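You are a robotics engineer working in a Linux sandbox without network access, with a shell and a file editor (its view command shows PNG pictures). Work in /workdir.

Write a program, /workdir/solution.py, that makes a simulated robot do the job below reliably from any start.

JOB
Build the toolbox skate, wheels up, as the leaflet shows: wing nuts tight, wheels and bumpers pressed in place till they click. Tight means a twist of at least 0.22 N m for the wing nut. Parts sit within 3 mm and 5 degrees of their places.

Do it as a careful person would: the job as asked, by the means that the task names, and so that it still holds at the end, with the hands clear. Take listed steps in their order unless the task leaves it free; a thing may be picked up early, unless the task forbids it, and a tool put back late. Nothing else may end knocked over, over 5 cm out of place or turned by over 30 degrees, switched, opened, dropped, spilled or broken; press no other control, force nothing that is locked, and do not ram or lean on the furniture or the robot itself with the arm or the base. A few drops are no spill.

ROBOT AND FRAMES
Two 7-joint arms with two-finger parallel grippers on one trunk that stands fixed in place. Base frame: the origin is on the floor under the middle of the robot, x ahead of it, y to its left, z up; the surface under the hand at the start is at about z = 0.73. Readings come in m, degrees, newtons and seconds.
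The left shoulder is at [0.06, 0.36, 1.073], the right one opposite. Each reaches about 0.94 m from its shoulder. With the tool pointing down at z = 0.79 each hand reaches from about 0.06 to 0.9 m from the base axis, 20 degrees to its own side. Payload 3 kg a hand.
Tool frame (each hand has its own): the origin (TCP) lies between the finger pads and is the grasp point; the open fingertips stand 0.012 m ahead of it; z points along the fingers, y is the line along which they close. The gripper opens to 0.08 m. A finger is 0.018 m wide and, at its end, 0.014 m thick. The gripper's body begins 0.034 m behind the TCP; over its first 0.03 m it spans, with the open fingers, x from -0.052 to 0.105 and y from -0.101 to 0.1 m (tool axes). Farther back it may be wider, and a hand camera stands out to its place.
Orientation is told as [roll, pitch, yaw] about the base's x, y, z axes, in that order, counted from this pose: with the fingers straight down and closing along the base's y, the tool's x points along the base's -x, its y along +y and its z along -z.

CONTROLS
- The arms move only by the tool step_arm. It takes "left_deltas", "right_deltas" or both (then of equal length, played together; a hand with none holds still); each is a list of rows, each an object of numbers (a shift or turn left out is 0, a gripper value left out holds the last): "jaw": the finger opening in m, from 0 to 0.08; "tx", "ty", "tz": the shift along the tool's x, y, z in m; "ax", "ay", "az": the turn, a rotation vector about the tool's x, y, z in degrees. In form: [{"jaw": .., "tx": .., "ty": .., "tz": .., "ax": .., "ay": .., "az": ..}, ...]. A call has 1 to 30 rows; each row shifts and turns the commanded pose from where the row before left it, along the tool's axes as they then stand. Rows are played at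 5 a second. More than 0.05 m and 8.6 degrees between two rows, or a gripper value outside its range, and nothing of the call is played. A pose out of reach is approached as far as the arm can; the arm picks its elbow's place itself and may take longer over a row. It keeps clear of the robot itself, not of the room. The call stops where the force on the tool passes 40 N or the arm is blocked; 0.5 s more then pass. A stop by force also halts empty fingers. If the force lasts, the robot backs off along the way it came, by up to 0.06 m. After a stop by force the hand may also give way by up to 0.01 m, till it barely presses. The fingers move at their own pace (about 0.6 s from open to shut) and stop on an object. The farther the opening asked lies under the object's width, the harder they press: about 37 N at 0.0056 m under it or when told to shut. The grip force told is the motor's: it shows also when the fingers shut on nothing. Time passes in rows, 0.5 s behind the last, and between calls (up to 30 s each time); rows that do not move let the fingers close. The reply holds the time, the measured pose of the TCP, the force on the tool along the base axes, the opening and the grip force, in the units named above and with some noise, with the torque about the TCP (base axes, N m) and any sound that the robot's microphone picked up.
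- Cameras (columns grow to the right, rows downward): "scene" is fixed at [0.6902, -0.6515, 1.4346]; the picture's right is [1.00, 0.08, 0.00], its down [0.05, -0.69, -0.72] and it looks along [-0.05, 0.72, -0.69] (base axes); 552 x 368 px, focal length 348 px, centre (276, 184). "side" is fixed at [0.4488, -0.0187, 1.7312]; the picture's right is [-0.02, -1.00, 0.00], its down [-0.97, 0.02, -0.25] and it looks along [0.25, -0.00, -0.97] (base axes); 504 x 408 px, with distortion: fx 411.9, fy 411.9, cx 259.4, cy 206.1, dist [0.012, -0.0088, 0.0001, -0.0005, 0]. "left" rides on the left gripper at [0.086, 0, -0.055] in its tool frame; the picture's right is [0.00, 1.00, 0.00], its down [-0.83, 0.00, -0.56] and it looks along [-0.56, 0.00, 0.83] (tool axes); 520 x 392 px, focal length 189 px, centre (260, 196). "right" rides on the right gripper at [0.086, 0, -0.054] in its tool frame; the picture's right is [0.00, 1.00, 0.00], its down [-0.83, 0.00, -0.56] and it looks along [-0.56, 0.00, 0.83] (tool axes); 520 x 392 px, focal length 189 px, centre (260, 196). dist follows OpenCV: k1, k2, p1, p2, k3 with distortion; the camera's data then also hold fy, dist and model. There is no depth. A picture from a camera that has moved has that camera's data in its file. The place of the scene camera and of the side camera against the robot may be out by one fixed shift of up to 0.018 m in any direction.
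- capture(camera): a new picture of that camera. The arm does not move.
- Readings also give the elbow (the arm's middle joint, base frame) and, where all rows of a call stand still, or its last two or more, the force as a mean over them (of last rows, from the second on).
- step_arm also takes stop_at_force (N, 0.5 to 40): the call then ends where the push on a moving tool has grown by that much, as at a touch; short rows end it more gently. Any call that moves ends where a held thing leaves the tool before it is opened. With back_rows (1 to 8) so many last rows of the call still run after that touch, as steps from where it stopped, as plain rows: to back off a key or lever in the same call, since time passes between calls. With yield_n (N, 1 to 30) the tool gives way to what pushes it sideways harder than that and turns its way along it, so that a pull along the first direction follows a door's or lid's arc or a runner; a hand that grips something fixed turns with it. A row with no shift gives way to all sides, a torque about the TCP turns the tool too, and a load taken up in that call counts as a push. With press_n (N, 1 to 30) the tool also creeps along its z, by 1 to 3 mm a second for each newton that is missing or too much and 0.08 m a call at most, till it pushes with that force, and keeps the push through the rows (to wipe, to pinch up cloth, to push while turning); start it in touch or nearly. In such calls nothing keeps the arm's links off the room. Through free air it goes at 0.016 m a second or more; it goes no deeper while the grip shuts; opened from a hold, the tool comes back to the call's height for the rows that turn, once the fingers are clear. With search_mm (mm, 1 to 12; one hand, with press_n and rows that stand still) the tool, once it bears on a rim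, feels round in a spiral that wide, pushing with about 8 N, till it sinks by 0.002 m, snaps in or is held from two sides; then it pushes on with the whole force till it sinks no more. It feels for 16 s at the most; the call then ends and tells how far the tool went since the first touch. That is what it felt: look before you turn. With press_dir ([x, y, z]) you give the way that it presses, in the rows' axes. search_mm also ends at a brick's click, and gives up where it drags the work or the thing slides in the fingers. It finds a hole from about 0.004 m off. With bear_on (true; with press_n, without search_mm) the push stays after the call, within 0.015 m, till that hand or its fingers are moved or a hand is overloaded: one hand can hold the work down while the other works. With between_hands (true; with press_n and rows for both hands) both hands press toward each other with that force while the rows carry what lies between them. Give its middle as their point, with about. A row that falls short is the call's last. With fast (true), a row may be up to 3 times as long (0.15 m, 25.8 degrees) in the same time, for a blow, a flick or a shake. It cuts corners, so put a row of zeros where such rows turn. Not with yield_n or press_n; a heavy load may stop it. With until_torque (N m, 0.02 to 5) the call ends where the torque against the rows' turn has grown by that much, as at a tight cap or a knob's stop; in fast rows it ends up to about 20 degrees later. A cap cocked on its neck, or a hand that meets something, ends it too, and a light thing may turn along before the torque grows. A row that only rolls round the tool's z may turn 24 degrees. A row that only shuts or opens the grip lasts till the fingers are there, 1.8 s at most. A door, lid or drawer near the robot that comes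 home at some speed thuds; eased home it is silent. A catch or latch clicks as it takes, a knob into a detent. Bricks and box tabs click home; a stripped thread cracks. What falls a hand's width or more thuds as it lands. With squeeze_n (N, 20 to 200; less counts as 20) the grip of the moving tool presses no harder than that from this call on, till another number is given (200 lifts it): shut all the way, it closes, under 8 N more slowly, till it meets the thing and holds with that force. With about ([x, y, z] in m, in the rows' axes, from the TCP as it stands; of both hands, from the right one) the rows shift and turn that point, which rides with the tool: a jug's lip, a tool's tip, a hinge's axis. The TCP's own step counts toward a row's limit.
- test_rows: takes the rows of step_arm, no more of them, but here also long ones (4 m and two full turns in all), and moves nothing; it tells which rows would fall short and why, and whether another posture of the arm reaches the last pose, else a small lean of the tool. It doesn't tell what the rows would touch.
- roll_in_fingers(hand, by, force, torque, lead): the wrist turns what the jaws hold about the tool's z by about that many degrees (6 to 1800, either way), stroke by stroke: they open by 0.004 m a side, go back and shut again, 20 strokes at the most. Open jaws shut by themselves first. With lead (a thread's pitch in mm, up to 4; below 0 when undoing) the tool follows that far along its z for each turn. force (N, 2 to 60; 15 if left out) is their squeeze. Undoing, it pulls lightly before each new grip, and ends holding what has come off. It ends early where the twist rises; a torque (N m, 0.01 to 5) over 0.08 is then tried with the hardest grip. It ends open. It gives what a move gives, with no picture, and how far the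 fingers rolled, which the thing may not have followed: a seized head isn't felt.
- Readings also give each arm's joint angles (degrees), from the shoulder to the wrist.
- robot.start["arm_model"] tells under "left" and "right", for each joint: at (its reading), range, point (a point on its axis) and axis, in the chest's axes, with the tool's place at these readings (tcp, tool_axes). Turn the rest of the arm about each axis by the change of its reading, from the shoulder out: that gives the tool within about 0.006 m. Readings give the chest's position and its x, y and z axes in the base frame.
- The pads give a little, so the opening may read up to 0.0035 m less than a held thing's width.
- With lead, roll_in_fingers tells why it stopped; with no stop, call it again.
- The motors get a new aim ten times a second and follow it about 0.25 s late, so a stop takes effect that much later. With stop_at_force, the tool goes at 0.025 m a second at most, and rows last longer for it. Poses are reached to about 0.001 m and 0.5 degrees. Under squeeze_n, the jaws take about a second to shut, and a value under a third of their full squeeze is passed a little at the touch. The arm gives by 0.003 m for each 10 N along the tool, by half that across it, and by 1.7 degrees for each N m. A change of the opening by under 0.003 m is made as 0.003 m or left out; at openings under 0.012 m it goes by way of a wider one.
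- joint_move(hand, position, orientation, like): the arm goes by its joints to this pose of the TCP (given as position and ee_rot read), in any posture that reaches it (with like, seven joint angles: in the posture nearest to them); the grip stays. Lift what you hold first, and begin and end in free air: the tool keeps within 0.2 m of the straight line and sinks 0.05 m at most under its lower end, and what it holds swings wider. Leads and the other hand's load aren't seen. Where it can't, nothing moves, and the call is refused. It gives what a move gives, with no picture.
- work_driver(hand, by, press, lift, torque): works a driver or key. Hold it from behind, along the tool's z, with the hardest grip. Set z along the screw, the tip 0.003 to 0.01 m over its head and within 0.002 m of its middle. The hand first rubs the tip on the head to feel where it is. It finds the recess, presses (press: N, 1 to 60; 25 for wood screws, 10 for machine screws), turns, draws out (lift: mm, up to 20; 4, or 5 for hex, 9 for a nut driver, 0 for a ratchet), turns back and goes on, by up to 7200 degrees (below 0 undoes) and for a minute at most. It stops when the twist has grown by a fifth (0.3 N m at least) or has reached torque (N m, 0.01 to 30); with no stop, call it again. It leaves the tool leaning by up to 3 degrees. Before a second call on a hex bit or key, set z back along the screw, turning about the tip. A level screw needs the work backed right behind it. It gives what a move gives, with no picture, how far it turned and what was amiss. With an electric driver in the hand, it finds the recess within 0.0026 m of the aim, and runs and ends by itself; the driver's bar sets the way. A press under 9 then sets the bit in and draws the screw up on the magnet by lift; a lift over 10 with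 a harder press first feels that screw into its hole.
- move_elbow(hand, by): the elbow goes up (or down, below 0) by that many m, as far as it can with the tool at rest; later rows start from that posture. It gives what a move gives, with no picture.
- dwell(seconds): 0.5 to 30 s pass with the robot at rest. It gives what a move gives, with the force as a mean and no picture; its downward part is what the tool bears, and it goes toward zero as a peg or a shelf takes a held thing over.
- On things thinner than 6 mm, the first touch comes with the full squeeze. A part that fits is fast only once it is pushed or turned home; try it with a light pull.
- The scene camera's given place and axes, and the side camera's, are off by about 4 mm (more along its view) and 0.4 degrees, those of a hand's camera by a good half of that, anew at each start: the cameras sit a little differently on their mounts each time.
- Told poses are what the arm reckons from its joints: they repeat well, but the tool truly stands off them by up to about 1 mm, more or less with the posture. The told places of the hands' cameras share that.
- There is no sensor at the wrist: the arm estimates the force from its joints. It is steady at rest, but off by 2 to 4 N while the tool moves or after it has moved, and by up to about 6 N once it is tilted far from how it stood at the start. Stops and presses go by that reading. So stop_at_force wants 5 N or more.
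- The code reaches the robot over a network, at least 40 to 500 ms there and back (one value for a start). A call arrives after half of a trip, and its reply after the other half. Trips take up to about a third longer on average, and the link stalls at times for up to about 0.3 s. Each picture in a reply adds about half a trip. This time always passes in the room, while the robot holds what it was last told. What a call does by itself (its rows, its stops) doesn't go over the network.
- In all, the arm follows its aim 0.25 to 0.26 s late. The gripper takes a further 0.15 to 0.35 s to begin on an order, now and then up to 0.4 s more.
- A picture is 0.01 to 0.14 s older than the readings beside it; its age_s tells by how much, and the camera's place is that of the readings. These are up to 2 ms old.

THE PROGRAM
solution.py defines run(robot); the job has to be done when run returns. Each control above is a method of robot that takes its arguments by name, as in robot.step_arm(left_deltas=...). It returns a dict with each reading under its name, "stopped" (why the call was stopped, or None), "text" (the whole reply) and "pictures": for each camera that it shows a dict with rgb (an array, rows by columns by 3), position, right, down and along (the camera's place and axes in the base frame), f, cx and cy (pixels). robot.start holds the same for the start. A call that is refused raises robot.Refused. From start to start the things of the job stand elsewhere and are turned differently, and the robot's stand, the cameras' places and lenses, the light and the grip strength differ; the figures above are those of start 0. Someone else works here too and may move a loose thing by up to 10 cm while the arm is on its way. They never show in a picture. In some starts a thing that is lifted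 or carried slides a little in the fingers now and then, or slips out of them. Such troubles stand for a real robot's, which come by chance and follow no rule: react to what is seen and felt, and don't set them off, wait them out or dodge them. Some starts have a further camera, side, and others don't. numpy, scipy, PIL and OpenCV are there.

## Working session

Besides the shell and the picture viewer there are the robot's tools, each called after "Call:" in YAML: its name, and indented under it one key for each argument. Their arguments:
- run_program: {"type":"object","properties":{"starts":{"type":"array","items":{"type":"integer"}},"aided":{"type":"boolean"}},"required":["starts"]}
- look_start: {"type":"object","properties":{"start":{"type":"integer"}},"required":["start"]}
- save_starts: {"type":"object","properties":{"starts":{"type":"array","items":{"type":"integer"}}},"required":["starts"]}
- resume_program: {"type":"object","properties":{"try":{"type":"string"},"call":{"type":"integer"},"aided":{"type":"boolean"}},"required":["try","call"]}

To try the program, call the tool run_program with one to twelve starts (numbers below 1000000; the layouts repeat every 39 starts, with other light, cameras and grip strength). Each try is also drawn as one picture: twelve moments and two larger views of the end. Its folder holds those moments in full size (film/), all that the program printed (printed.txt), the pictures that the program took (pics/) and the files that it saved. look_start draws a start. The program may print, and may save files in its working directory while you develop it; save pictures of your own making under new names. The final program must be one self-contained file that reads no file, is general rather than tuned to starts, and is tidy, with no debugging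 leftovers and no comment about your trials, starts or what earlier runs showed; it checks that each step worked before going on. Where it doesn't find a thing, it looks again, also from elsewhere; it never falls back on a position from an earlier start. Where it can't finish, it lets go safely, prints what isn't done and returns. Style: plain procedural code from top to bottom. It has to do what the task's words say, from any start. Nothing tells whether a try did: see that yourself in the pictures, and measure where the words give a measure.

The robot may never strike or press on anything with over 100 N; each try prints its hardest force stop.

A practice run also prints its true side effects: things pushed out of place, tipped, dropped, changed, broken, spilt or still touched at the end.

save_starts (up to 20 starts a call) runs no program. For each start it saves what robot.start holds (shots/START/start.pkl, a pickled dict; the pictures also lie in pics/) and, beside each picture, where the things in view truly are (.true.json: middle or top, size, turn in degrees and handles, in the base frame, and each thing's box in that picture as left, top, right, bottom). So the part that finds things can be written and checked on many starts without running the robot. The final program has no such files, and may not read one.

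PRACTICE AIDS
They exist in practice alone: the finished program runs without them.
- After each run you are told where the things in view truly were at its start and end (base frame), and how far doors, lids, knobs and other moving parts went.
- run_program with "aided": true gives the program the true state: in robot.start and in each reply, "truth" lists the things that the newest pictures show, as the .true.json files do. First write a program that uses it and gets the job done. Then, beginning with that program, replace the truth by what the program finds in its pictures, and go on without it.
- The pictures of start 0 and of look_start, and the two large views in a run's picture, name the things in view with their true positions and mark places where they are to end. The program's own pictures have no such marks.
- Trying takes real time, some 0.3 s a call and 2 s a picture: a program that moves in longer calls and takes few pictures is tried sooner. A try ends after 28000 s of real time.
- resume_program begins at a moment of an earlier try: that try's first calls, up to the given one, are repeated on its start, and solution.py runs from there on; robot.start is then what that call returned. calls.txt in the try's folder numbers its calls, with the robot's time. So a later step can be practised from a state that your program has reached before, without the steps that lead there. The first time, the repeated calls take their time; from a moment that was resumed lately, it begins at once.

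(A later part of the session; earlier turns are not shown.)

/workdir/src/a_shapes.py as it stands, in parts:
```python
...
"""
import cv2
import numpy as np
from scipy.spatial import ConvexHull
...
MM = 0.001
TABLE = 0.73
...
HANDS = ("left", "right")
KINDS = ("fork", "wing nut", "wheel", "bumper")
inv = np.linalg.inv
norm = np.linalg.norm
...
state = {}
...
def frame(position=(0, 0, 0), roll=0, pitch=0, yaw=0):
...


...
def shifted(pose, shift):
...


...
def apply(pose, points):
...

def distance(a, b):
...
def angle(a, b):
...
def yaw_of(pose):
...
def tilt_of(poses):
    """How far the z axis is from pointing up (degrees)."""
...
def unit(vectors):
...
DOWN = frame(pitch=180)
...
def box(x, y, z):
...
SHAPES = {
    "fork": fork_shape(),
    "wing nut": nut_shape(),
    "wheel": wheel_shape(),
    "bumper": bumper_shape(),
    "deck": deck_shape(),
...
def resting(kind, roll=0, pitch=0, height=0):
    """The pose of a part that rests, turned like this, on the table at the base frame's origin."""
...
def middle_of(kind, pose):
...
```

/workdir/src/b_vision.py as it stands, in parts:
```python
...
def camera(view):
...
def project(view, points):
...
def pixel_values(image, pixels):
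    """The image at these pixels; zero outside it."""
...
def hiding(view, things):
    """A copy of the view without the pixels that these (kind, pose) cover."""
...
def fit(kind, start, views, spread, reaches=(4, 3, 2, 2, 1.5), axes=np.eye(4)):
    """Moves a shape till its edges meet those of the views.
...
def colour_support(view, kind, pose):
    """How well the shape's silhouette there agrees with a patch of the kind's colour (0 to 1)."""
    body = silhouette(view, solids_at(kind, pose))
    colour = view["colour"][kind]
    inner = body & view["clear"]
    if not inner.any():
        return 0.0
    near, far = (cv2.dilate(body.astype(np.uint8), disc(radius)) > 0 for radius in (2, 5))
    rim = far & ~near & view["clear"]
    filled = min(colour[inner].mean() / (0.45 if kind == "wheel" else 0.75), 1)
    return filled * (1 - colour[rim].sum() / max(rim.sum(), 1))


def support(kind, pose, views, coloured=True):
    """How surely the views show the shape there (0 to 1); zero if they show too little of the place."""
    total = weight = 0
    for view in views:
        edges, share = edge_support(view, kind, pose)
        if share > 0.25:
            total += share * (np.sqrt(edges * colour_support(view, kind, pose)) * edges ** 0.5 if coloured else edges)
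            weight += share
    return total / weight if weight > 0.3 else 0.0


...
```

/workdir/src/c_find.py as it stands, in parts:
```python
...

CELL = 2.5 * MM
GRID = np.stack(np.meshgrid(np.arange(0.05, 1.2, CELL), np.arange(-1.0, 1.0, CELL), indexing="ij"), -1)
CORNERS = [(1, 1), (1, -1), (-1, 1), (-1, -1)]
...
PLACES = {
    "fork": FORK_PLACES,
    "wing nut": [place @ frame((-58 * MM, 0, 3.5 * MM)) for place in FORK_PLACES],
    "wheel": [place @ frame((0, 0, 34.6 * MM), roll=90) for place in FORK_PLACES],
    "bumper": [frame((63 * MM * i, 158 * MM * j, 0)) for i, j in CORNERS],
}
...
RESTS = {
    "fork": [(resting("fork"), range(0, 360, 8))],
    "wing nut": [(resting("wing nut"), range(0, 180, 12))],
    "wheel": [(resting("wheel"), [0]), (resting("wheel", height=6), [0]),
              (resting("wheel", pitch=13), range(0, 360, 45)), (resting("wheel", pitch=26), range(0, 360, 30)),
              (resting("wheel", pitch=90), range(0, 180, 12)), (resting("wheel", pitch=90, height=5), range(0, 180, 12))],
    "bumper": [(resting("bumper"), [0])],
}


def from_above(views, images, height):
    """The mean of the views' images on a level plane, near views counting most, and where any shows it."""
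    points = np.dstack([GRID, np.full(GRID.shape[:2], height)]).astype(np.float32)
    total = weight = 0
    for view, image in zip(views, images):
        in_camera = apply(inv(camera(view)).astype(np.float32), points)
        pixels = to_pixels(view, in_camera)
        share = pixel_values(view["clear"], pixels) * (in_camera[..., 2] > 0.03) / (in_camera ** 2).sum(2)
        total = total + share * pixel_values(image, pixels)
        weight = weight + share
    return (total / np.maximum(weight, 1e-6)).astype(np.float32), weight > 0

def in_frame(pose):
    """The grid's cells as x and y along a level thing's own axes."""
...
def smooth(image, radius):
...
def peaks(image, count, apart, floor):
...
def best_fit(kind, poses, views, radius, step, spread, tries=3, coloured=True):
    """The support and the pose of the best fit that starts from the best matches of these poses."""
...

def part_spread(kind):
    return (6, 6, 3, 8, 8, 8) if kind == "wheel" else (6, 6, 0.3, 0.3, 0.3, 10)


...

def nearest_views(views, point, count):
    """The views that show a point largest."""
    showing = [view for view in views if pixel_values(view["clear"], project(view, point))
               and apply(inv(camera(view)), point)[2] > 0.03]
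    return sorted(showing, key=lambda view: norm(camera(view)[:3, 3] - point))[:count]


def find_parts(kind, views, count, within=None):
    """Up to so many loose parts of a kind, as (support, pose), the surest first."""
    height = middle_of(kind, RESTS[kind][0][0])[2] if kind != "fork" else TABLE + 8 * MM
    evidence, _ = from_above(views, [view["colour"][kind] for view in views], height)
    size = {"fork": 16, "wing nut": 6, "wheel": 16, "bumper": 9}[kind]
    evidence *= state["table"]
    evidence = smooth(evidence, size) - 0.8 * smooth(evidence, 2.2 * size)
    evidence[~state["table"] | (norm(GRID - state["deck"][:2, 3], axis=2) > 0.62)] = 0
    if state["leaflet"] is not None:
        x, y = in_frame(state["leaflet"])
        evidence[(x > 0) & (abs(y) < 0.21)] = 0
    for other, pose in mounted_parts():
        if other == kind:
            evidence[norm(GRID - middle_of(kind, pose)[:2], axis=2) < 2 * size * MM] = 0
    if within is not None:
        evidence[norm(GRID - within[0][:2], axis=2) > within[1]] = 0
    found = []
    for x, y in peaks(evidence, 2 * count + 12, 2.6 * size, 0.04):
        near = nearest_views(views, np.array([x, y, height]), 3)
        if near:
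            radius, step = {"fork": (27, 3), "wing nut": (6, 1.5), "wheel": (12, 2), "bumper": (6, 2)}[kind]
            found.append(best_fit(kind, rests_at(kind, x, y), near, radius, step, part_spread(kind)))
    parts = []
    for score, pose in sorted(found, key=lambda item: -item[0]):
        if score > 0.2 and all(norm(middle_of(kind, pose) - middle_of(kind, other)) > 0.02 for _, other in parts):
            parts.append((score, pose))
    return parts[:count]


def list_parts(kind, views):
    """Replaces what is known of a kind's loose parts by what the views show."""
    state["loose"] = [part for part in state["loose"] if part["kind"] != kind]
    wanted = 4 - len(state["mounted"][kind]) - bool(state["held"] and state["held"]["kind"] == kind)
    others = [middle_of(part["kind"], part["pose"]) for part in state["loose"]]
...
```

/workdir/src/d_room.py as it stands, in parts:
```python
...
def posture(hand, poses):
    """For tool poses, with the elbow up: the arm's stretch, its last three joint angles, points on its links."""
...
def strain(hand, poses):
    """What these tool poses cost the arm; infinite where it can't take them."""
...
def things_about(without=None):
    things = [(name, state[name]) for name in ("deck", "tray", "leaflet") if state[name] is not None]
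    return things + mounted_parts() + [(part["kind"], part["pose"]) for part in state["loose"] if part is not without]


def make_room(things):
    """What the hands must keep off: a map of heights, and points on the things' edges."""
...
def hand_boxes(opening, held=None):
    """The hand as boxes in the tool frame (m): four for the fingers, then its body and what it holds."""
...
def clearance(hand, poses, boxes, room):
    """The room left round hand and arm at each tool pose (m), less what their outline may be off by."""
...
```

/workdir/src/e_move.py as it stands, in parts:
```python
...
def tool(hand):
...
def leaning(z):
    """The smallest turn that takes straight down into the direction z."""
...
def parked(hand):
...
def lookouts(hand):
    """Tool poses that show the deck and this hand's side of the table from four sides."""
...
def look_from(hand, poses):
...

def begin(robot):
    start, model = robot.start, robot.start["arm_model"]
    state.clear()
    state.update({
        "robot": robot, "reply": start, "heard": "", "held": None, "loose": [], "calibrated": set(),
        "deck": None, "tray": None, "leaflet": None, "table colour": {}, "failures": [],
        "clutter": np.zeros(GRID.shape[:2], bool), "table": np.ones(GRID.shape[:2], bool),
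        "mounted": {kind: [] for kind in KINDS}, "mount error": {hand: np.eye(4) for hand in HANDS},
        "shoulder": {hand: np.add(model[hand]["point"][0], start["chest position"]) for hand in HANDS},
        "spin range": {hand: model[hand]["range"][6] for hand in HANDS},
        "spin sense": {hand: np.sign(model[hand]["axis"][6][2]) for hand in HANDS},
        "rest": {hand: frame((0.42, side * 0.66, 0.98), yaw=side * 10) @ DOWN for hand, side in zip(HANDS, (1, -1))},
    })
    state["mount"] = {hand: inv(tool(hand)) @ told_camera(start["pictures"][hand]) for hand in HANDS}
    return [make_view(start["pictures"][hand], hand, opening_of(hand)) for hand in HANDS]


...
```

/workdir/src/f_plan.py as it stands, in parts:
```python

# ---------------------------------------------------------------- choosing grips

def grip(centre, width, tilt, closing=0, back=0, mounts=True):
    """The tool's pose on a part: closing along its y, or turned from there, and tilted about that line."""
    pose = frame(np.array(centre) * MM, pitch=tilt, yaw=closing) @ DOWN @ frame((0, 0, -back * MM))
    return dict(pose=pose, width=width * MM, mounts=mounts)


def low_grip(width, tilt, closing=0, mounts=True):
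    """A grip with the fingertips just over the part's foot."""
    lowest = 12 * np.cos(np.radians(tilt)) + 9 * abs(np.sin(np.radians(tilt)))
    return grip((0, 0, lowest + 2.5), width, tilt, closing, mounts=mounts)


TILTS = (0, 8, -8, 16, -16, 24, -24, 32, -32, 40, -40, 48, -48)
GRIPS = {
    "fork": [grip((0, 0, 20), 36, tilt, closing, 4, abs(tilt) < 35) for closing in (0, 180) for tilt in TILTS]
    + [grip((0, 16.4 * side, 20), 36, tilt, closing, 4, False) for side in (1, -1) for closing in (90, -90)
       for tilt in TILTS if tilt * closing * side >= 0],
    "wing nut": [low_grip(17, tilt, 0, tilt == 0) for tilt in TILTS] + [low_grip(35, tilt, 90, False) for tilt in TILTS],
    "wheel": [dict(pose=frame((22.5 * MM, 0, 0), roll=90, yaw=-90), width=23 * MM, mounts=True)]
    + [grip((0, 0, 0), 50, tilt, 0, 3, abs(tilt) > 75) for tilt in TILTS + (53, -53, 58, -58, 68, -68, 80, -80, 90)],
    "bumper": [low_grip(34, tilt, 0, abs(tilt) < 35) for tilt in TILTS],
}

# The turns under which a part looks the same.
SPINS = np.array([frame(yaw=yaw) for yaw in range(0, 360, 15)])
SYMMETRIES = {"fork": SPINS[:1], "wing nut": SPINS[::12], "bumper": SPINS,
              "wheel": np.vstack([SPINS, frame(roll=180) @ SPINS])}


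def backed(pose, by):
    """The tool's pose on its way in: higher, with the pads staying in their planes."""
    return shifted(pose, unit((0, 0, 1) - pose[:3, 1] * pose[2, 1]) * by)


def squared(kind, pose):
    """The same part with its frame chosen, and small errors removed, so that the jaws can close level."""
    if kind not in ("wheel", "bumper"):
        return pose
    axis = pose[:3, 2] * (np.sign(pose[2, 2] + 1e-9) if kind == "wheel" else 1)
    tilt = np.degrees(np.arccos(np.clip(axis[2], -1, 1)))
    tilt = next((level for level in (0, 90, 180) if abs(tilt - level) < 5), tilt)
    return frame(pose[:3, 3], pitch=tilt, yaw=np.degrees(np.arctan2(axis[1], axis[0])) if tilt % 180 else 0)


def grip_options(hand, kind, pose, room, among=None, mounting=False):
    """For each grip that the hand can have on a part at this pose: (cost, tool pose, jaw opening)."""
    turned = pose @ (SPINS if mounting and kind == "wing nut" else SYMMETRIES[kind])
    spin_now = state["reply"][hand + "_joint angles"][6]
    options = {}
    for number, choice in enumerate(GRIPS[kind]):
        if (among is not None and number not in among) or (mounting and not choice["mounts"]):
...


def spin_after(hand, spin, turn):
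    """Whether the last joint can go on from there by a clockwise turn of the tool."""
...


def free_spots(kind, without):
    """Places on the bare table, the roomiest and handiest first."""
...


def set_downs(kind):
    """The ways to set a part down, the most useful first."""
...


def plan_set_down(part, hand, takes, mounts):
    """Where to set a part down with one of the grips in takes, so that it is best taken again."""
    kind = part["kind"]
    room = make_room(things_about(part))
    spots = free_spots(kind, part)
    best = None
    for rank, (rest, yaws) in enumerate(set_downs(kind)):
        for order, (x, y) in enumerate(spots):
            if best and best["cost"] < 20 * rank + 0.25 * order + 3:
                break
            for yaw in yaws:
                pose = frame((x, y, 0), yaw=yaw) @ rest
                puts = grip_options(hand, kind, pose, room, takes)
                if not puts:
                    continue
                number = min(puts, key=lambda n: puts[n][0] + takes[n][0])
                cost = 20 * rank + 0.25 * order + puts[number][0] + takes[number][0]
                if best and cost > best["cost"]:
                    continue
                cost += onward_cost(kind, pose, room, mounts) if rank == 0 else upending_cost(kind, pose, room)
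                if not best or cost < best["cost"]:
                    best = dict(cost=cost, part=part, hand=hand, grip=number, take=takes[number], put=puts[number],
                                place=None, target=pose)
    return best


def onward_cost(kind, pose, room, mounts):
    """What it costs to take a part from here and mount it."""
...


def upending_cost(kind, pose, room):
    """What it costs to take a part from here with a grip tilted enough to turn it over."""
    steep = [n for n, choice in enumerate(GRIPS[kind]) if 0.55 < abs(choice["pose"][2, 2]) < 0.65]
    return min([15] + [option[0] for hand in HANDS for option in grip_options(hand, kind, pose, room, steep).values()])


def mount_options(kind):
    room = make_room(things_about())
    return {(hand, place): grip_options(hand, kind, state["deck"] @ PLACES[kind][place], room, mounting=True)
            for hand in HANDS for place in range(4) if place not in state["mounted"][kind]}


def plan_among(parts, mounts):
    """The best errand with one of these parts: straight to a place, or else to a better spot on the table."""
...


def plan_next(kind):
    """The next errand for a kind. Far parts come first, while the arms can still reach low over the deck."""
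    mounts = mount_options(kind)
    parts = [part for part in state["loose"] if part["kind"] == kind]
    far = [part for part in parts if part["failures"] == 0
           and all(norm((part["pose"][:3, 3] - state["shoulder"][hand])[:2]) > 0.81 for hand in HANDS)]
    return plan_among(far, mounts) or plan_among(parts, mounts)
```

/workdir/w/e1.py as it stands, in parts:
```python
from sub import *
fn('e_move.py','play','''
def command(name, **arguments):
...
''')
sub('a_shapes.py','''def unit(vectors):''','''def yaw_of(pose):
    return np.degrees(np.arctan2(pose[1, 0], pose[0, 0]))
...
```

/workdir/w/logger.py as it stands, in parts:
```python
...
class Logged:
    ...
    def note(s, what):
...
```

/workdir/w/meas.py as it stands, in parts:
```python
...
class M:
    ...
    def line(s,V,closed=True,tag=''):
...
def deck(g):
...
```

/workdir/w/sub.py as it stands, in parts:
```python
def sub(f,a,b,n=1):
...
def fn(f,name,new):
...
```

View /workdir/w/m.png

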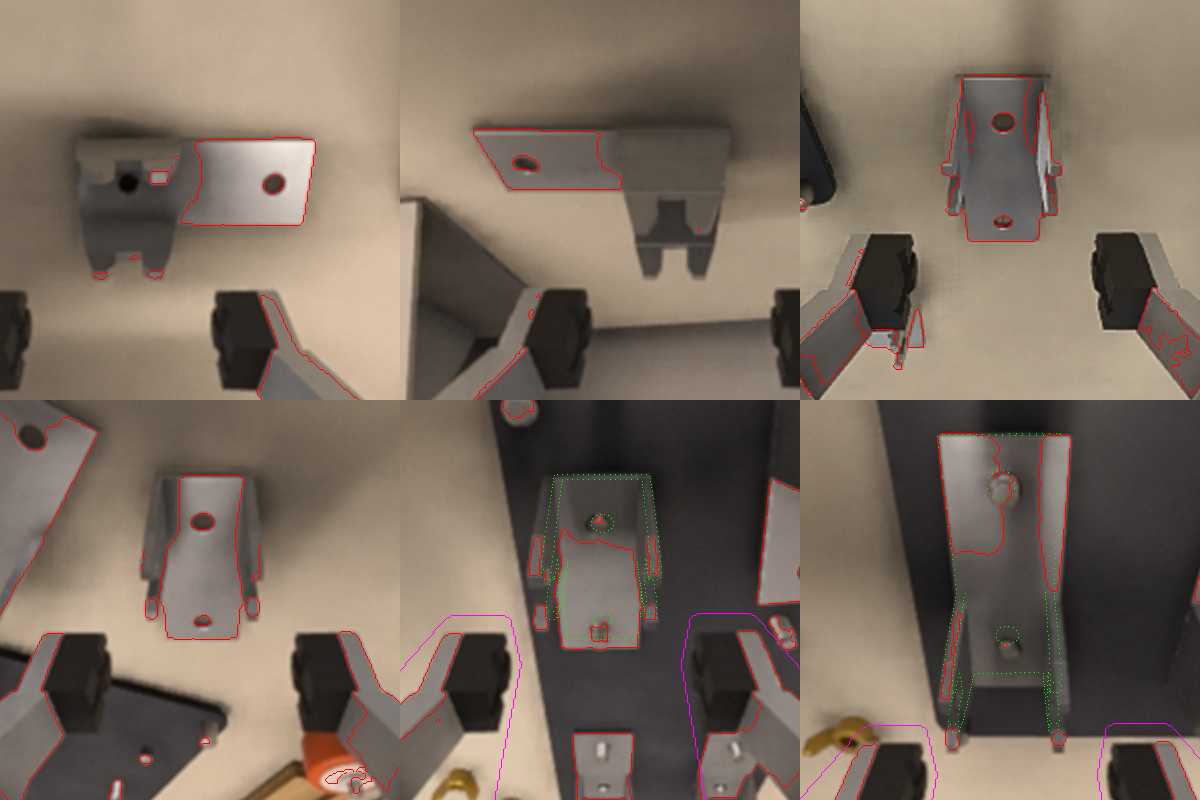

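```bash
cd /workdir/w; cat > e2.py <<'E'
from sub import *
sub('b_vision.py','''(0.45 if kind == "wheel" else 0.75)''','''(0.48 if kind in ("wheel", "fork") else 0.75)''')
sub('b_vision.py','''total += share * (np.sqrt(edges * colour_support(view, kind, pose)) * edges ** 0.5 if coloured else edges)''',
'''total += share * edges * (np.sqrt(colour_support(view, kind, pose)) if coloured else 1)''')
s=open('/workdir/src/c_find.py').read()
s=s[:s.index('def part_spread')]+'''def nearest_views(views, point, count):
    """The views that show a point largest."""
    showing = [view for view in views if pixel_values(view["clear"], project(view, point))
               and apply(inv(camera(view)), point)[2] > 0.03]
    return sorted(showing, key=lambda view: norm(camera(view)[:3, 3] - point))[:count]


def mounted_parts():
    return [(kind, state["deck"] @ PLACES[kind][i]) for kind in KINDS for i in state["mounted"][kind]]


def known_parts(without=None):
    return mounted_parts() + [(part["kind"], part["pose"]) for part in state["loose"] if part is not without]


def missing(kind):
    """How many parts of a kind are not accounted for."""
    held = state["held"] is not None and state["held"]["kind"] == kind
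    return 4 - held - sum(other == kind for other, _ in known_parts())


def unexplained(kind, views):
    """The views without the known parts that could be taken for this kind."""
    alike = [(other, pose) for other, pose in known_parts() if other in ALIKE[kind]]
    return [hiding(view, alike) for view in views]


def colour_spots(kind, views, count, around=None):
    """Points on the table where the views show a patch of the kind's colour and size, the clearest first."""
    height = middle_of(kind, RESTS[kind][0][0])[2] if kind != "fork" else TABLE + 8 * MM
    evidence = from_above(views, [view["colour"][kind] for view in views], height)[0] * state["table"]
    evidence = smooth(evidence, PATCH[kind]) - 0.8 * smooth(evidence, 2.2 * PATCH[kind])
    evidence[~state["table"] | (norm(GRID - state["deck"][:2, 3], axis=2) > 0.66)] = 0
    if state["leaflet"] is not None:
        x, y = in_frame(state["leaflet"])
        evidence[(x > 0) & (abs(y) < 0.21)] = 0
    if around is not None:
        evidence[norm(GRID - around[:2], axis=2) > 0.22] = 0
    return [np.r_[spot, height] for spot in peaks(evidence, count, 2.6 * PATCH[kind], 0.04)]


def fit_resting(kind, views, spot):
    """The support and the pose of a part that rests in a usual way near a spot."""
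    near = nearest_views(views, spot, 3)
    if not near:
        return 0.0, None
    poses = [frame(spot * (1, 1, 0), yaw=yaw) @ pose for pose, yaws in RESTS[kind] for yaw in yaws]
    radius, step = {"fork": (27, 3), "wing nut": (6, 1.5), "wheel": (12, 2), "bumper": (6, 2)}[kind]
    return best_fit(kind, poses, near, radius, step, (6, 6, 3, 8, 8, 8) if kind == "wheel" else (6, 6, 0.3, 0.3, 0.3, 10))


def colour_volume(kind, views, spot):
    """A cube of cells over a spot, with the share of the views that show the kind's colour at each."""
    ticks = np.arange(-48, 48) * 2 * MM
    cells = np.stack(np.meshgrid(spot[0] + ticks, spot[1] + ticks, TABLE + 0.04 + ticks, indexing="ij"), -1)
    volume = 0
    for view in views:
        colour = cv2.GaussianBlur(view["colour"][kind].astype(np.float32), (0, 0), 1.2)
        volume = volume + pixel_values(np.where(view["clear"], colour, 0.4), project(view, cells)) / len(views)
    return cells, (volume * (cells[..., 2] > TABLE - 2 * MM)).astype(np.float32)


def fit_tumbled(kind, views, spot):
    """The support and the pose of a part that may lie in any way near a spot, from near views of several sides."""
    cells, volume = colour_volume(kind, views, spot)
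    points = SHAPES[kind]["samples"][:, :3]
    points = points[norm(points[:, :2], axis=1) > 17 * MM] if kind == "wheel" else points
    points = points[np.linspace(0, len(points) - 1, 70).astype(int)]
    pivot, size = points.mean(0), np.ptp(points, axis=0).max()
    near = norm(cells[..., :2] - spot[:2], axis=3) < 0.4 * size + 0.012
    weights = np.maximum(volume * near - 0.75 * volume[near].max(), 0) + 1e-12
    centre = np.array([np.average(index, weights=weights) for index in np.indices(volume.shape)])
    ticks = np.arange(-8, 9, 2) if kind == "fork" else np.arange(-3, 4)
    shifts = np.rint(box(ticks, ticks, ticks[1:-1]) + centre).astype(int)
    strides = np.array(volume.strides) // volume.itemsize
    turns = TUMBLES[::24] if kind in ("wheel", "bumper") else TUMBLES
    found = []
    for turn in turns:
        offsets = np.rint(apply(turn, points - pivot) / (2 * MM)).astype(int)
        scores = volume.take(offsets @ strides + (shifts @ strides)[:, None], mode="clip").mean(1)
        at = cells[0, 0, 0] + shifts[scores.argmax()] * 2 * MM
        found.append((scores.max(), shifted(turn @ frame(-pivot), at)))
    starts = []
    for _, pose in sorted(found, key=lambda item: -item[0])[:400]:
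        if len(starts) < 14 and all(angle(pose @ SYMMETRIES[kind], other).min() > 22 for other in starts):
            starts.append(pose)
    fits = [fit(kind, pose, views, (5, 5, 5, 12, 12, 12), (8, 6, 4, 3, 2, 2, 1.5)) for pose in starts]
    return max(((support(kind, pose, views), pose) for pose in fits), key=lambda item: item[0])


def add_part(kind, score, pose):
    """Notes a loose part, unless there is a known one in its place."""
    apart = [norm(middle_of(kind, pose) - middle_of(other, at)) - (0.025 if other == kind == "fork" else 0.014)
             for other, at in known_parts() if other in ALIKE[kind]]
    if missing(kind) > 0 and min(apart, default=1) > 0:
        state["loose"].append(dict(kind=kind, pose=pose, score=score))


def list_parts(kind, views):
    """Notes the loose parts of a kind that the views show resting in a usual way."""
    found = [fit_resting(kind, views, spot) for spot in colour_spots(kind, views, 20)]
    for score, pose in sorted(found, key=lambda item: -item[0]):
        if score > 0.3:
            add_part(kind, score, pose)
'''
s=s.replace('''    "bumper": [(resting("bumper"), [0])],
}
''','''    "bumper": [(resting("bumper"), [0])],
}

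# The turns under which a part looks the same, and turns that cover all ways to lie.
SPINS = np.array([frame(yaw=yaw) for yaw in range(0, 360, 15)])
SYMMETRIES = {"fork": SPINS[:1], "wing nut": SPINS[::12], "bumper": SPINS,
              "wheel": np.vstack([SPINS, frame(roll=180) @ SPINS])}
TUMBLES = np.vstack([frame(pitch=np.degrees(np.arccos(z)), yaw=137.5 * i) @ SPINS
                     for i, z in enumerate(np.linspace(1, -1, 150))])

# The size of a part's patch of colour (mm), and the kinds that have such a colour too.
PATCH = {"fork": 16, "wing nut": 6, "wheel": 16, "bumper": 9}
ALIKE = {"fork": ("fork", "wheel"), "wing nut": ("wing nut", "bumper"), "wheel": ("wheel",),
         "bumper": ("wing nut", "bumper")}
''')
open('/workdir/src/c_find.py','w').write(s)
sub('d_room.py','''things + mounted_parts() + [(part["kind"], part["pose"]) for part in state["loose"] if part is not without]''','things + known_parts(without)')

s=open('/workdir/src/e_move.py').read()
s=s.replace('''def begin(robot):''','''def views_of(point, height, count):
    """Pictures of a point on the table from several sides, by the hand that is best placed for it."""
    hand = min(HANDS, key=lambda hand: norm(state["shoulder"][hand] - point) + 0.12 * parked(hand))
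    inward = unit((state["shoulder"][hand] - point) * (1, 1, 0))
    room, boxes = make_room(things_about()), hand_boxes(0.08)
    sights = []
    for yaw in range(0, 360, 20):
        poses = np.array([frame(np.r_[point[:2], TABLE + height + rise] + pull * inward) @ leaning((0, 0, -1) - lean * inward)
                          @ frame(yaw=yaw) @ DOWN
                          for pull, lean in ((0, 0), (0.03, 0), (0.04, 0.25), (0.08, 0.25), (0.13, 0.4)) for rise in (0, 0.04)])
        seen = (inv(poses @ state["mount"][hand]) @ np.r_[point, 1])[:, :3]
        poses = poses[(abs(seen[:, 0]) < 0.9 * seen[:, 2]) & (abs(seen[:, 1] / seen[:, 2] - 0.25) < 0.55) & (strain(hand, poses) < 4)]
        sights += list(poses[clearance(hand, poses, boxes, room) > 0.02][:1]) if len(poses) else []
    if not sights:
        return []
    eyes = unit((np.array(sights) @ state["mount"][hand])[:, :3, 3] - point)
    chosen = max(combinations(range(len(sights)), min(count, len(sights))),
                 key=lambda some: min(0.6, *(norm(eyes[i] - eyes[j]) for i, j in combinations(some, 2)), 1)
                 - sum(angle(sights[i], tool(hand)) for i in some) / 5000)
    poses = np.array(sights)[list(chosen)]
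    spins = posture(hand, poses)[3]
    return look_from(hand, poses[np.argsort(spins * np.sign(spins.mean() - state["reply"][hand + "_joint angles"][6]))])


def search(kind, around=None):
    """Looks for the missing parts of a kind: round a point, or else all over the table."""
    if around is not None:
        views = views_of(around, 0.15, 2)
    else:
        views = [view for hand in sorted(HANDS, key=parked) for view in look_from(hand, lookouts(hand))]
    views = unexplained(kind, views)
    spots = colour_spots(kind, views, 12, around) if views else []
    found = [(*fit_resting(kind, views, spot), spot) for spot in spots]
    for score, pose, spot in sorted(found, key=lambda item: -item[0])[:3 if around is not None else 8]:
        if missing(kind) <= 0:
            break
        note("spot", kind, spot, score)
        if score < 0.68 or over_deck(spot):
            near = unexplained(kind, views_of(spot, 0.085, 3))
            if len(near) < 2:
                continue
            resting_score, resting_pose = fit_resting(kind, near, spot)
            score, pose = fit_tumbled(kind, near, spot)
            note("tumbled", resting_score, score, middle_of(kind, pose) * 1000, tilt_of(pose))
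            if resting_score > score - 0.04:
                score, pose = resting_score, resting_pose
        if score > SURE:
            add_part(kind, score, pose)


def over_deck(point):
    return (abs(apply(inv(state["deck"]), point)[:2]) < (0.1, 0.195)).all()


def begin(robot):''')
open('/workdir/src/e_move.py','w').write(s)
sub('a_shapes.py','import cv2\n','from itertools import combinations\n\nimport cv2\n')
sub('c_find.py','CELL = 2.5 * MM\n','SURE = 0.46\nCELL = 2.5 * MM\n')

s=open('/workdir/src/f_plan.py').read()
s='''

# ---------------------------------------------------------------- choosing grips

def grip(centre, width, tilt=0, closing=0, back=0, mounts=False, base=np.eye(4)):
    """The tool's pose on a part: closing along its y, or turned from there, and tilted about that line."""
    pose = base @ frame(np.array(centre) * MM, pitch=tilt, yaw=closing) @ DOWN @ frame((0, 0, -back * MM))
    return dict(pose=pose, held=pose, width=width * MM, span=width * MM, mounts=mounts, slant=0.35)


def tip_depth(tilt):
    """How far under the TCP the tilted fingers end (mm)."""
    return 12 * np.cos(np.radians(tilt)) + 9 * abs(np.sin(np.radians(tilt)))


def low_grip(width, tilt, closing=0, mounts=False, base=np.eye(4)):
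    """A grip with the fingertips just over the part's foot."""
    return grip((0, 0, tip_depth(tilt) + 2.5), width, tilt, closing, 0, mounts, base)


def leaning_grip(tilt, closing, lean):
    """A grip on a fork's cheeks from one side, for more reach; the fork rights itself as the jaws shut."""
    straight_on = grip((0, 0, 20), 36, tilt, closing, mounts=True)
    pose = frame((0, 0, 24.5 * MM), roll=lean) @ frame(pitch=tilt, yaw=closing) @ DOWN
    return dict(straight_on, pose=pose, span=42 * MM)


TILTS = (0, 8, -8, 16, -16, 24, -24, 32, -32, 40, -40, 48, -48)
GRIPS = {
    # By the cheeks, and by the tail of a fork that lies on its side.
    "fork": [grip((0, 0, 20), 36, tilt, closing, 4, abs(tilt) < 35) for closing in (0, 180) for tilt in TILTS]
    + [leaning_grip(tilt, closing, lean) for closing in (0, 180) for tilt in (0, 16, -16) for lean in (15, -15)]
    + [dict(grip((0, 0, 0), 3.5, 0, closing, base=frame((-0.042, 0.013 * side, 1.75 * MM), roll=-90 * side)),
            span=8 * MM, slant=0.6) for side in (1, -1) for closing in (0, 180)],
    # By the hub, by the wing tips, and by the wing tips of a nut that lies on its side.
    "wing nut": [low_grip(17, tilt, 0, tilt == 0) for tilt in TILTS] + [low_grip(35, tilt, 90) for tilt in TILTS]
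    + [dict(grip((0, tip_depth(90 - tilt) - 6.8, 16.5 if tilt < 80 else 12), 29, k * tilt, k * 90), span=35 * MM)
       for tilt in (40, 48, 56, 70, 90) for k in (1, -1)],
    # By the sides over the axle, and across the tread.
    "wheel": [grip((0, 0, 22.5), 23, closing=90, mounts=True, base=frame(pitch=90))]
    + [grip((0, 0, 0), 50, tilt, 0, 3, abs(tilt) > 75) for tilt in TILTS + (53, -53, 58, -58, 68, -68, 80, -80, 90)],
    # From its top, from its side, and from its foot.
    "bumper": [low_grip(34, tilt, 0, abs(tilt) < 35) for tilt in TILTS + (56, -56)] + [grip((0, 0, 7), 34, 90)]
    + [low_grip(34, tilt, base=frame((0, 0, 14 * MM), roll=180)) for tilt in (0, 32, -32, 40, -40, 48, -48)],
}

# How to let go of a part: (cost, pose at that moment, pose it falls into, turns about the vertical).
# A cost of 20 or more means that it has to be turned over further.
RELEASES = {
    "fork": [(0, resting("fork"), resting("fork"), range(0, 360, 45))]
    + [(2, resting("fork", roll=55 * k, height=7), resting("fork"), range(0, 360, 90)) for k in (1, -1)],
    "wing nut": [(0, resting("wing nut"), resting("wing nut"), range(0, 180, 45)),
                 (2, resting("wing nut", roll=18), resting("wing nut"), range(0, 360, 60)),
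                 (20, resting("wing nut", roll=90), resting("wing nut", roll=90), range(0, 360, 60))],
    "wheel": [(cost, resting("wheel", pitch=pitch), resting("wheel", pitch=pitch), yaws)
              for cost, pitch, yaws in ((0, 90, range(0, 180, 30)), (20, 0, [0]))],
    "bumper": [(cost, resting("bumper", pitch=pitch), resting("bumper", pitch=pitch), yaws)
               for cost, pitch, yaws in ((0, 0, [0]), (20, 90, range(0, 360, 45)), (40, 180, [0]))],
}


'''+s[s.index('def backed('):]
open('/workdir/src/f_plan.py','w').write(s)
fn('f_plan.py','squared','''
def squared(kind, pose):
    """The same part with its frame chosen, and small errors removed, so that the jaws can close level."""
    if kind == "wheel" and pose[2, 2] < 0:
        pose = pose @ frame(roll=180)
    tilt, heading = tilt_of(pose), np.degrees(np.arctan2(pose[1, 2], pose[0, 2]))
    if kind == "wing nut" and 65 < tilt < 115:
        return frame(pose[:3, 3], roll=90, yaw=heading + 90)
    if kind in ("fork", "wing nut"):
        return frame(pose[:3, 3], yaw=yaw_of(pose)) if tilt < 4 else pose
    tilt = next((level for level in (0, 90, 180) if abs(tilt - level) < 5), tilt)
    return frame(pose[:3, 3], pitch=tilt, yaw=heading if tilt % 180 else 0)
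''')
fn('f_plan.py','grip_options','''
def grip_options(hand, kind, pose, room, among=None, purpose="take"):
    """For each grip with which the hand can take, put or mount a part at this pose: (cost, tool pose, jaw opening)."""
    threading = purpose == "mount" and kind == "wing nut"
    turned = pose @ (SPINS if threading else SYMMETRIES[kind])
    spin_now = state["reply"][hand + "_joint angles"][6]
    options = {}
    for number, choice in enumerate(GRIPS[kind]):
        if (among is not None and number not in among) or (purpose == "mount" and not choice["mounts"]):
            continue
        poses = turned @ choice["pose" if purpose == "take" else "held"]
        poses = poses[(poses[:, 2, 2] < -0.5) & (abs(poses[:, 2, 1]) < choice["slant"])]
        if not len(poses):
            continue
        spin = posture(hand, poses)[3]
        costs = (strain(hand, poses) + (180 - tilt_of(poses)) / (20 if purpose == "mount" else 30)
                 + 8 * np.minimum(abs(poses[:, 2, 1]), 0.35) + abs(spin - spin_now) / 400)
        if threading:
            middle = spin - 90 * state["spin sense"][hand]
            costs += strain(hand, poses @ frame(yaw=180)) + ((middle - np.mean(state["spin range"][hand])) / 40) ** 2
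        for i in np.argsort(costs):
            if costs[i] >= options.get(number, (np.inf,))[0]:
                break
            for spare, extra in ((12 * MM, 0), (7 * MM, 0.7)):
                opening = choice["span" if purpose == "take" else "width"] + spare
                way_in = [backed(poses[i], back) for back in ((0, 0.015, 0.03) if abs(poses[i, 2, 1]) > 0.05 else (0,))]
                gap = clearance(hand, np.array(way_in), hand_boxes(opening), room).min()
                cost = costs[i] + extra + max(5 * MM - gap, 0) / (2.5 * MM)
                if gap > 0.5 * MM and cost < options.get(number, (np.inf,))[0]:
                    options[number] = (cost, poses[i], opening)
                if gap > 3 * MM or gap < -3 * MM:
                    break
    return options
''')
s=open('/workdir/src/f_plan.py').read()
s=s[:s.index('def spin_after')]+s[s.index('def free_spots'):s.index('def set_downs')]+'''def plan_set_down(part, hand, takes, mounts):
    """Where to set a part down with one of the grips in takes, so that it is best taken again."""
    kind = part["kind"]
    room = make_room(things_about(part))
    spots = free_spots(kind, part)
    best = None
    for rank, release, rest, yaws in RELEASES[kind]:
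        for order, (x, y) in enumerate(spots):
            if best and best["cost"] < rank + 0.25 * order + 3:
                break
            for yaw in yaws:
                place = frame((x, y, 0), yaw=yaw)
                puts = grip_options(hand, kind, place @ release, room, takes, "put")
                if not puts:
                    continue
                number = min(puts, key=lambda n: puts[n][0] + takes[n][0])
                cost = rank + 0.25 * order + puts[number][0] + takes[number][0]
                if best and cost > best["cost"]:
                    continue
                cost += onward_cost(kind, place @ rest, room, mounts) if rank < 20 else upending_cost(kind, place @ rest, room)
                if not best or cost < best["cost"]:
                    best = dict(cost=cost, part=part, hand=hand, grip=number, take=takes[number], put=puts[number],
                                place=None, release=place @ release, rest=place @ rest)
    return best


'''+s[s.index('def onward_cost'):]
open('/workdir/src/f_plan.py','w').write(s)
sub('f_plan.py','''steep = [n for n, choice in enumerate(GRIPS[kind]) if 0.55 < abs(choice["pose"][2, 2]) < 0.65]''','''steep = [n for n, choice in enumerate(GRIPS[kind]) if 0.55 < abs(choice["pose"][2, 2]) < 0.7]''')
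sub('f_plan.py','room, mounting=True)','room, purpose="mount")')
fn('f_plan.py','plan_among','''
def failures_at(part):
    """The hands and grips that have failed on a part where it now lies."""
    middle = middle_of(part["kind"], part["pose"])
    return [way for kind, at, way in state["failures"] if kind == part["kind"] and norm(at - middle) < 0.025]


def plan_among(parts, mounts):
    """The best errand with one of these parts: straight to a place, or else to a better spot on the table."""
    direct, indirect = [], []
    for part in parts:
        room, failed = make_room(things_about(part)), failures_at(part)
        for hand in HANDS:
            takes = {n: (cost + 3 * failed.count((hand, n)), *rest) for n, (cost, *rest)
                     in grip_options(hand, part["kind"], squared(part["kind"], part["pose"]), room).items()}
            extra = 2 * len(failed) + 20 * max(0.45 - part["score"], 0) + 0.5 * parked(hand)
            if takes:
                indirect.append((min(option[0] for option in takes.values()) + extra, extra, part, hand, takes))
            for (own, place), puts in mounts.items():
                sole = not mounts[HANDS[hand == "left"], place]
                way = distance(part["pose"], state["deck"] @ PLACES[part["kind"]][place])
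                direct += [dict(cost=takes[n][0] + puts[n][0] + extra - 1.5 * sole + 2 * way, part=part, hand=hand, grip=n,
                                take=takes[n], put=puts[n], place=place) for n in puts if own == hand and n in takes]
    best = min(direct, key=lambda plan: plan["cost"], default=None)
    for least, extra, part, hand, takes in sorted(indirect, key=lambda item: item[0])[:3]:
        if not best or best["cost"] > least + 5.5:
            plan = plan_set_down(part, hand, takes, mounts)
            if plan and (not best or plan["cost"] + extra + 3.5 < best["cost"]):
                best = dict(plan, cost=plan["cost"] + extra + 3.5)
    return best
''')
fn('f_plan.py','plan_next','''
def plan_next(kind):
    """The next errand for a kind. Parts that fell on the deck come first, as they may be in the way;
    then far parts, while the arms can still reach low over the deck."""
    mounts = mount_options(kind)
    parts = [part for part in state["loose"] if part["kind"] == kind]
    fresh = [part for part in parts if len(failures_at(part)) < 2]
    fallen = [part for part in fresh if over_deck(middle_of(kind, part["pose"]), 0)]
    far = [part for part in fresh if all(norm((part["pose"][:3, 3] - state["shoulder"][hand])[:2]) > 0.81 for hand in HANDS)]
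    return plan_among(fallen, mounts) or plan_among(far, mounts) or plan_among(parts, mounts)
''')
fn('e_move.py','over_deck','''
def over_deck(point, margin=0.02):
    return (abs(apply(inv(state["deck"]), point)[:2]) < np.add((0.075, 0.17), margin)).all()
''')
E
PYTHONPATH=/workdir/w python3 e2.py; cat t8.py; cat t5.py
```

```text
exec(open('dev.py').read())
FX={**pickle.load(open('fixed0.pkl','rb')),**pickle.load(open('fixed1.pkl','rb'))}
def true_pose(k,t,tray):
    c=np.array(t['centre'])
    if k=='fork': return frame((c[0],c[1],TABLE),yaw=t['yaw']+90)@frame((.026,0,0))
    if k=='wheel':
        if t['tilt']<20: return frame(c,pitch=90,yaw=t['yaw'])
        return frame(c,pitch=90-t['tilt'],yaw=t['yaw'])
    return frame((c[0],c[1],TABLE),yaw=t['yaw'])
def setup(s):
    begin(FakeRobot(shot(s)));D,T,_=FX[s];state['reply']=dict(state['reply'])
    if s==3: T=D@frame((.160,.015,-.008),yaw=-10.1)
    state.update(deck=D,tray=T,leaflet=D@frame((.222 if s==5 else .236,0,-.002),pitch=-60))
    d=GRID-D[:2,3];state['table']=(d[...,0]>-.35)&(d[...,0]<.4)&(d[...,1]<.44)&(d[...,1]>-.75)
    for k in KINDS:
        for t in truth(s):
            if t['name']==NAME[k]: state['loose'].append(dict(kind=k,pose=true_pose(k,t,T),score=.8,failures=0))
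    state['clutter']=state['table']&(d[...,1]<-.47)&(d[...,0]>-.1)
def put(h,P):
    e=Rotation.from_matrix((P@inv(DOWN))[:3,:3]).as_euler('xyz',degrees=True)
    state['reply'][h+'_position']=P[:3,3];state['reply'][h+'_ee_rot']=e;state['reply'][h+'_joint angles']=[0]*6+[posture(h,P[None])[3][0]]
def way(h,goal,op,held=None):
    o=HANDS[h=='left'];r=''
    for hh,g,bx in ((o,state['rest'][o],hand_boxes(.05)),(h,goal,hand_boxes(op,held))):
        if distance(tool(hh),g)>.001:
            try: plan_way(hh,tool(hh),g,bx,make_room(things_about()))
            except Failed:
                r+='!way'+('P' if hh==o else '')
                for ex in (0,360):
                    P=crossing(hh,raised(tool(hh),.05),raised(g,.03),0,ex);st,ro,be,sp,_=posture(hh,P)
                    print('   ',ex,'stretch',st.min().round(3),st.max().round(3),'roll',abs(ro).max().round(),'bend',be.min().round(),'spin',sp[[0,-1]].round(),sp.min().round(),sp.max().round(),abs(np.diff(sp)).max().round(),'gap',(clearance(hh,P,bx,make_room(things_about())).min()*1000).round())
            put(hh,g)
    return r
if __name__=='__main__':
  for s in map(int,sys.argv[1:]):
    setup(s);t0=time.time();out=[]
    for k in KINDS:
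        o=[]
        for it in range(14):
            if len(state['mounted'][k])==4: break
            p=plan_next(k)
            if p is None: o.append('NONE'+str([q['pose'][:3,3].round(3).tolist() for q in state['loose'] if q['kind']==k]));state['loose']=[q for q in state['loose'] if q['kind']!=k];state['mounted'][k]=[0,1,2,3];break
            h=p['hand'];w=way(h,raised(p['take'][1],.05),p['take'][2]);put(h,p['take'][1])
            state['loose']=[q for q in state['loose'] if q is not p['part']]
            held=dict(kind=k,grip=inv(squared(k,p['part']['pose']))@p['take'][1])
            w+=way(h,raised(p['put'][1],.04 if k=='wheel' and p['place'] is not None else .025),GRIPS[k][p['grip']]['width'],held)
            if p['place'] is None: p['part']['pose']=p['target'];state['loose'].append(p['part']);put(h,p['put'][1])
            else: state['mounted'][k].append(p['place']);put(h,raised(p['put'][1],.045))
            o.append(h[0].upper()+(str(p['place']) if p['place'] is not None else '_' if k!='wheel' or abs(p['target'][2,2])>.5 else '^')+('(%.0f)'%max(p['take'][0],p['put'][0]) if max(p['take'][0],p['put'][0])>3.5 else '')+w)
        out.append(' '.join(o))
    print(s,' | '.join(out),'%.0fs'%(time.time()-t0),flush=True)
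exec(open('dev.py').read())
for d in sys.argv[1:]:
    s=int(d.split('start')[1]);vs,L=survey_views(d);t=time.time()
    map_table(vs);state['tray']=T=find_tray(vs);state['leaflet']=Lf=find_leaflet(vs);D=state['deck']
    f=lambda k,P:'none' if P is None else '%6.3f %6.3f %5.1f s%.2f'%(*(P[:2,3]-(0 if k=='deck' else D[:2,3])),yaw_of(P),support(k,P,vs,False))
    print(d,f('deck',D),'|',f('tray',T),'|',f('leaflet',Lf),'%.1f'%(time.time()-t))
    things=[(k,state[k]) for k in('deck','tray','leaflet') if state[k] is not None]
    for k in KINDS:
        t=time.time();P=find_parts(k,vs,6);print('  ',k,'%.0fs'%(time.time()-t),compare(k,P,truth(s)));things+=[(k,p) for _,p in P[:4]]
    sheet([cv2.resize(draw(v,v['rgb'],things,1),None,fx=.75,fy=.75,interpolation=3) for v in vs[2:]],4,f'sv{s}.png')
```

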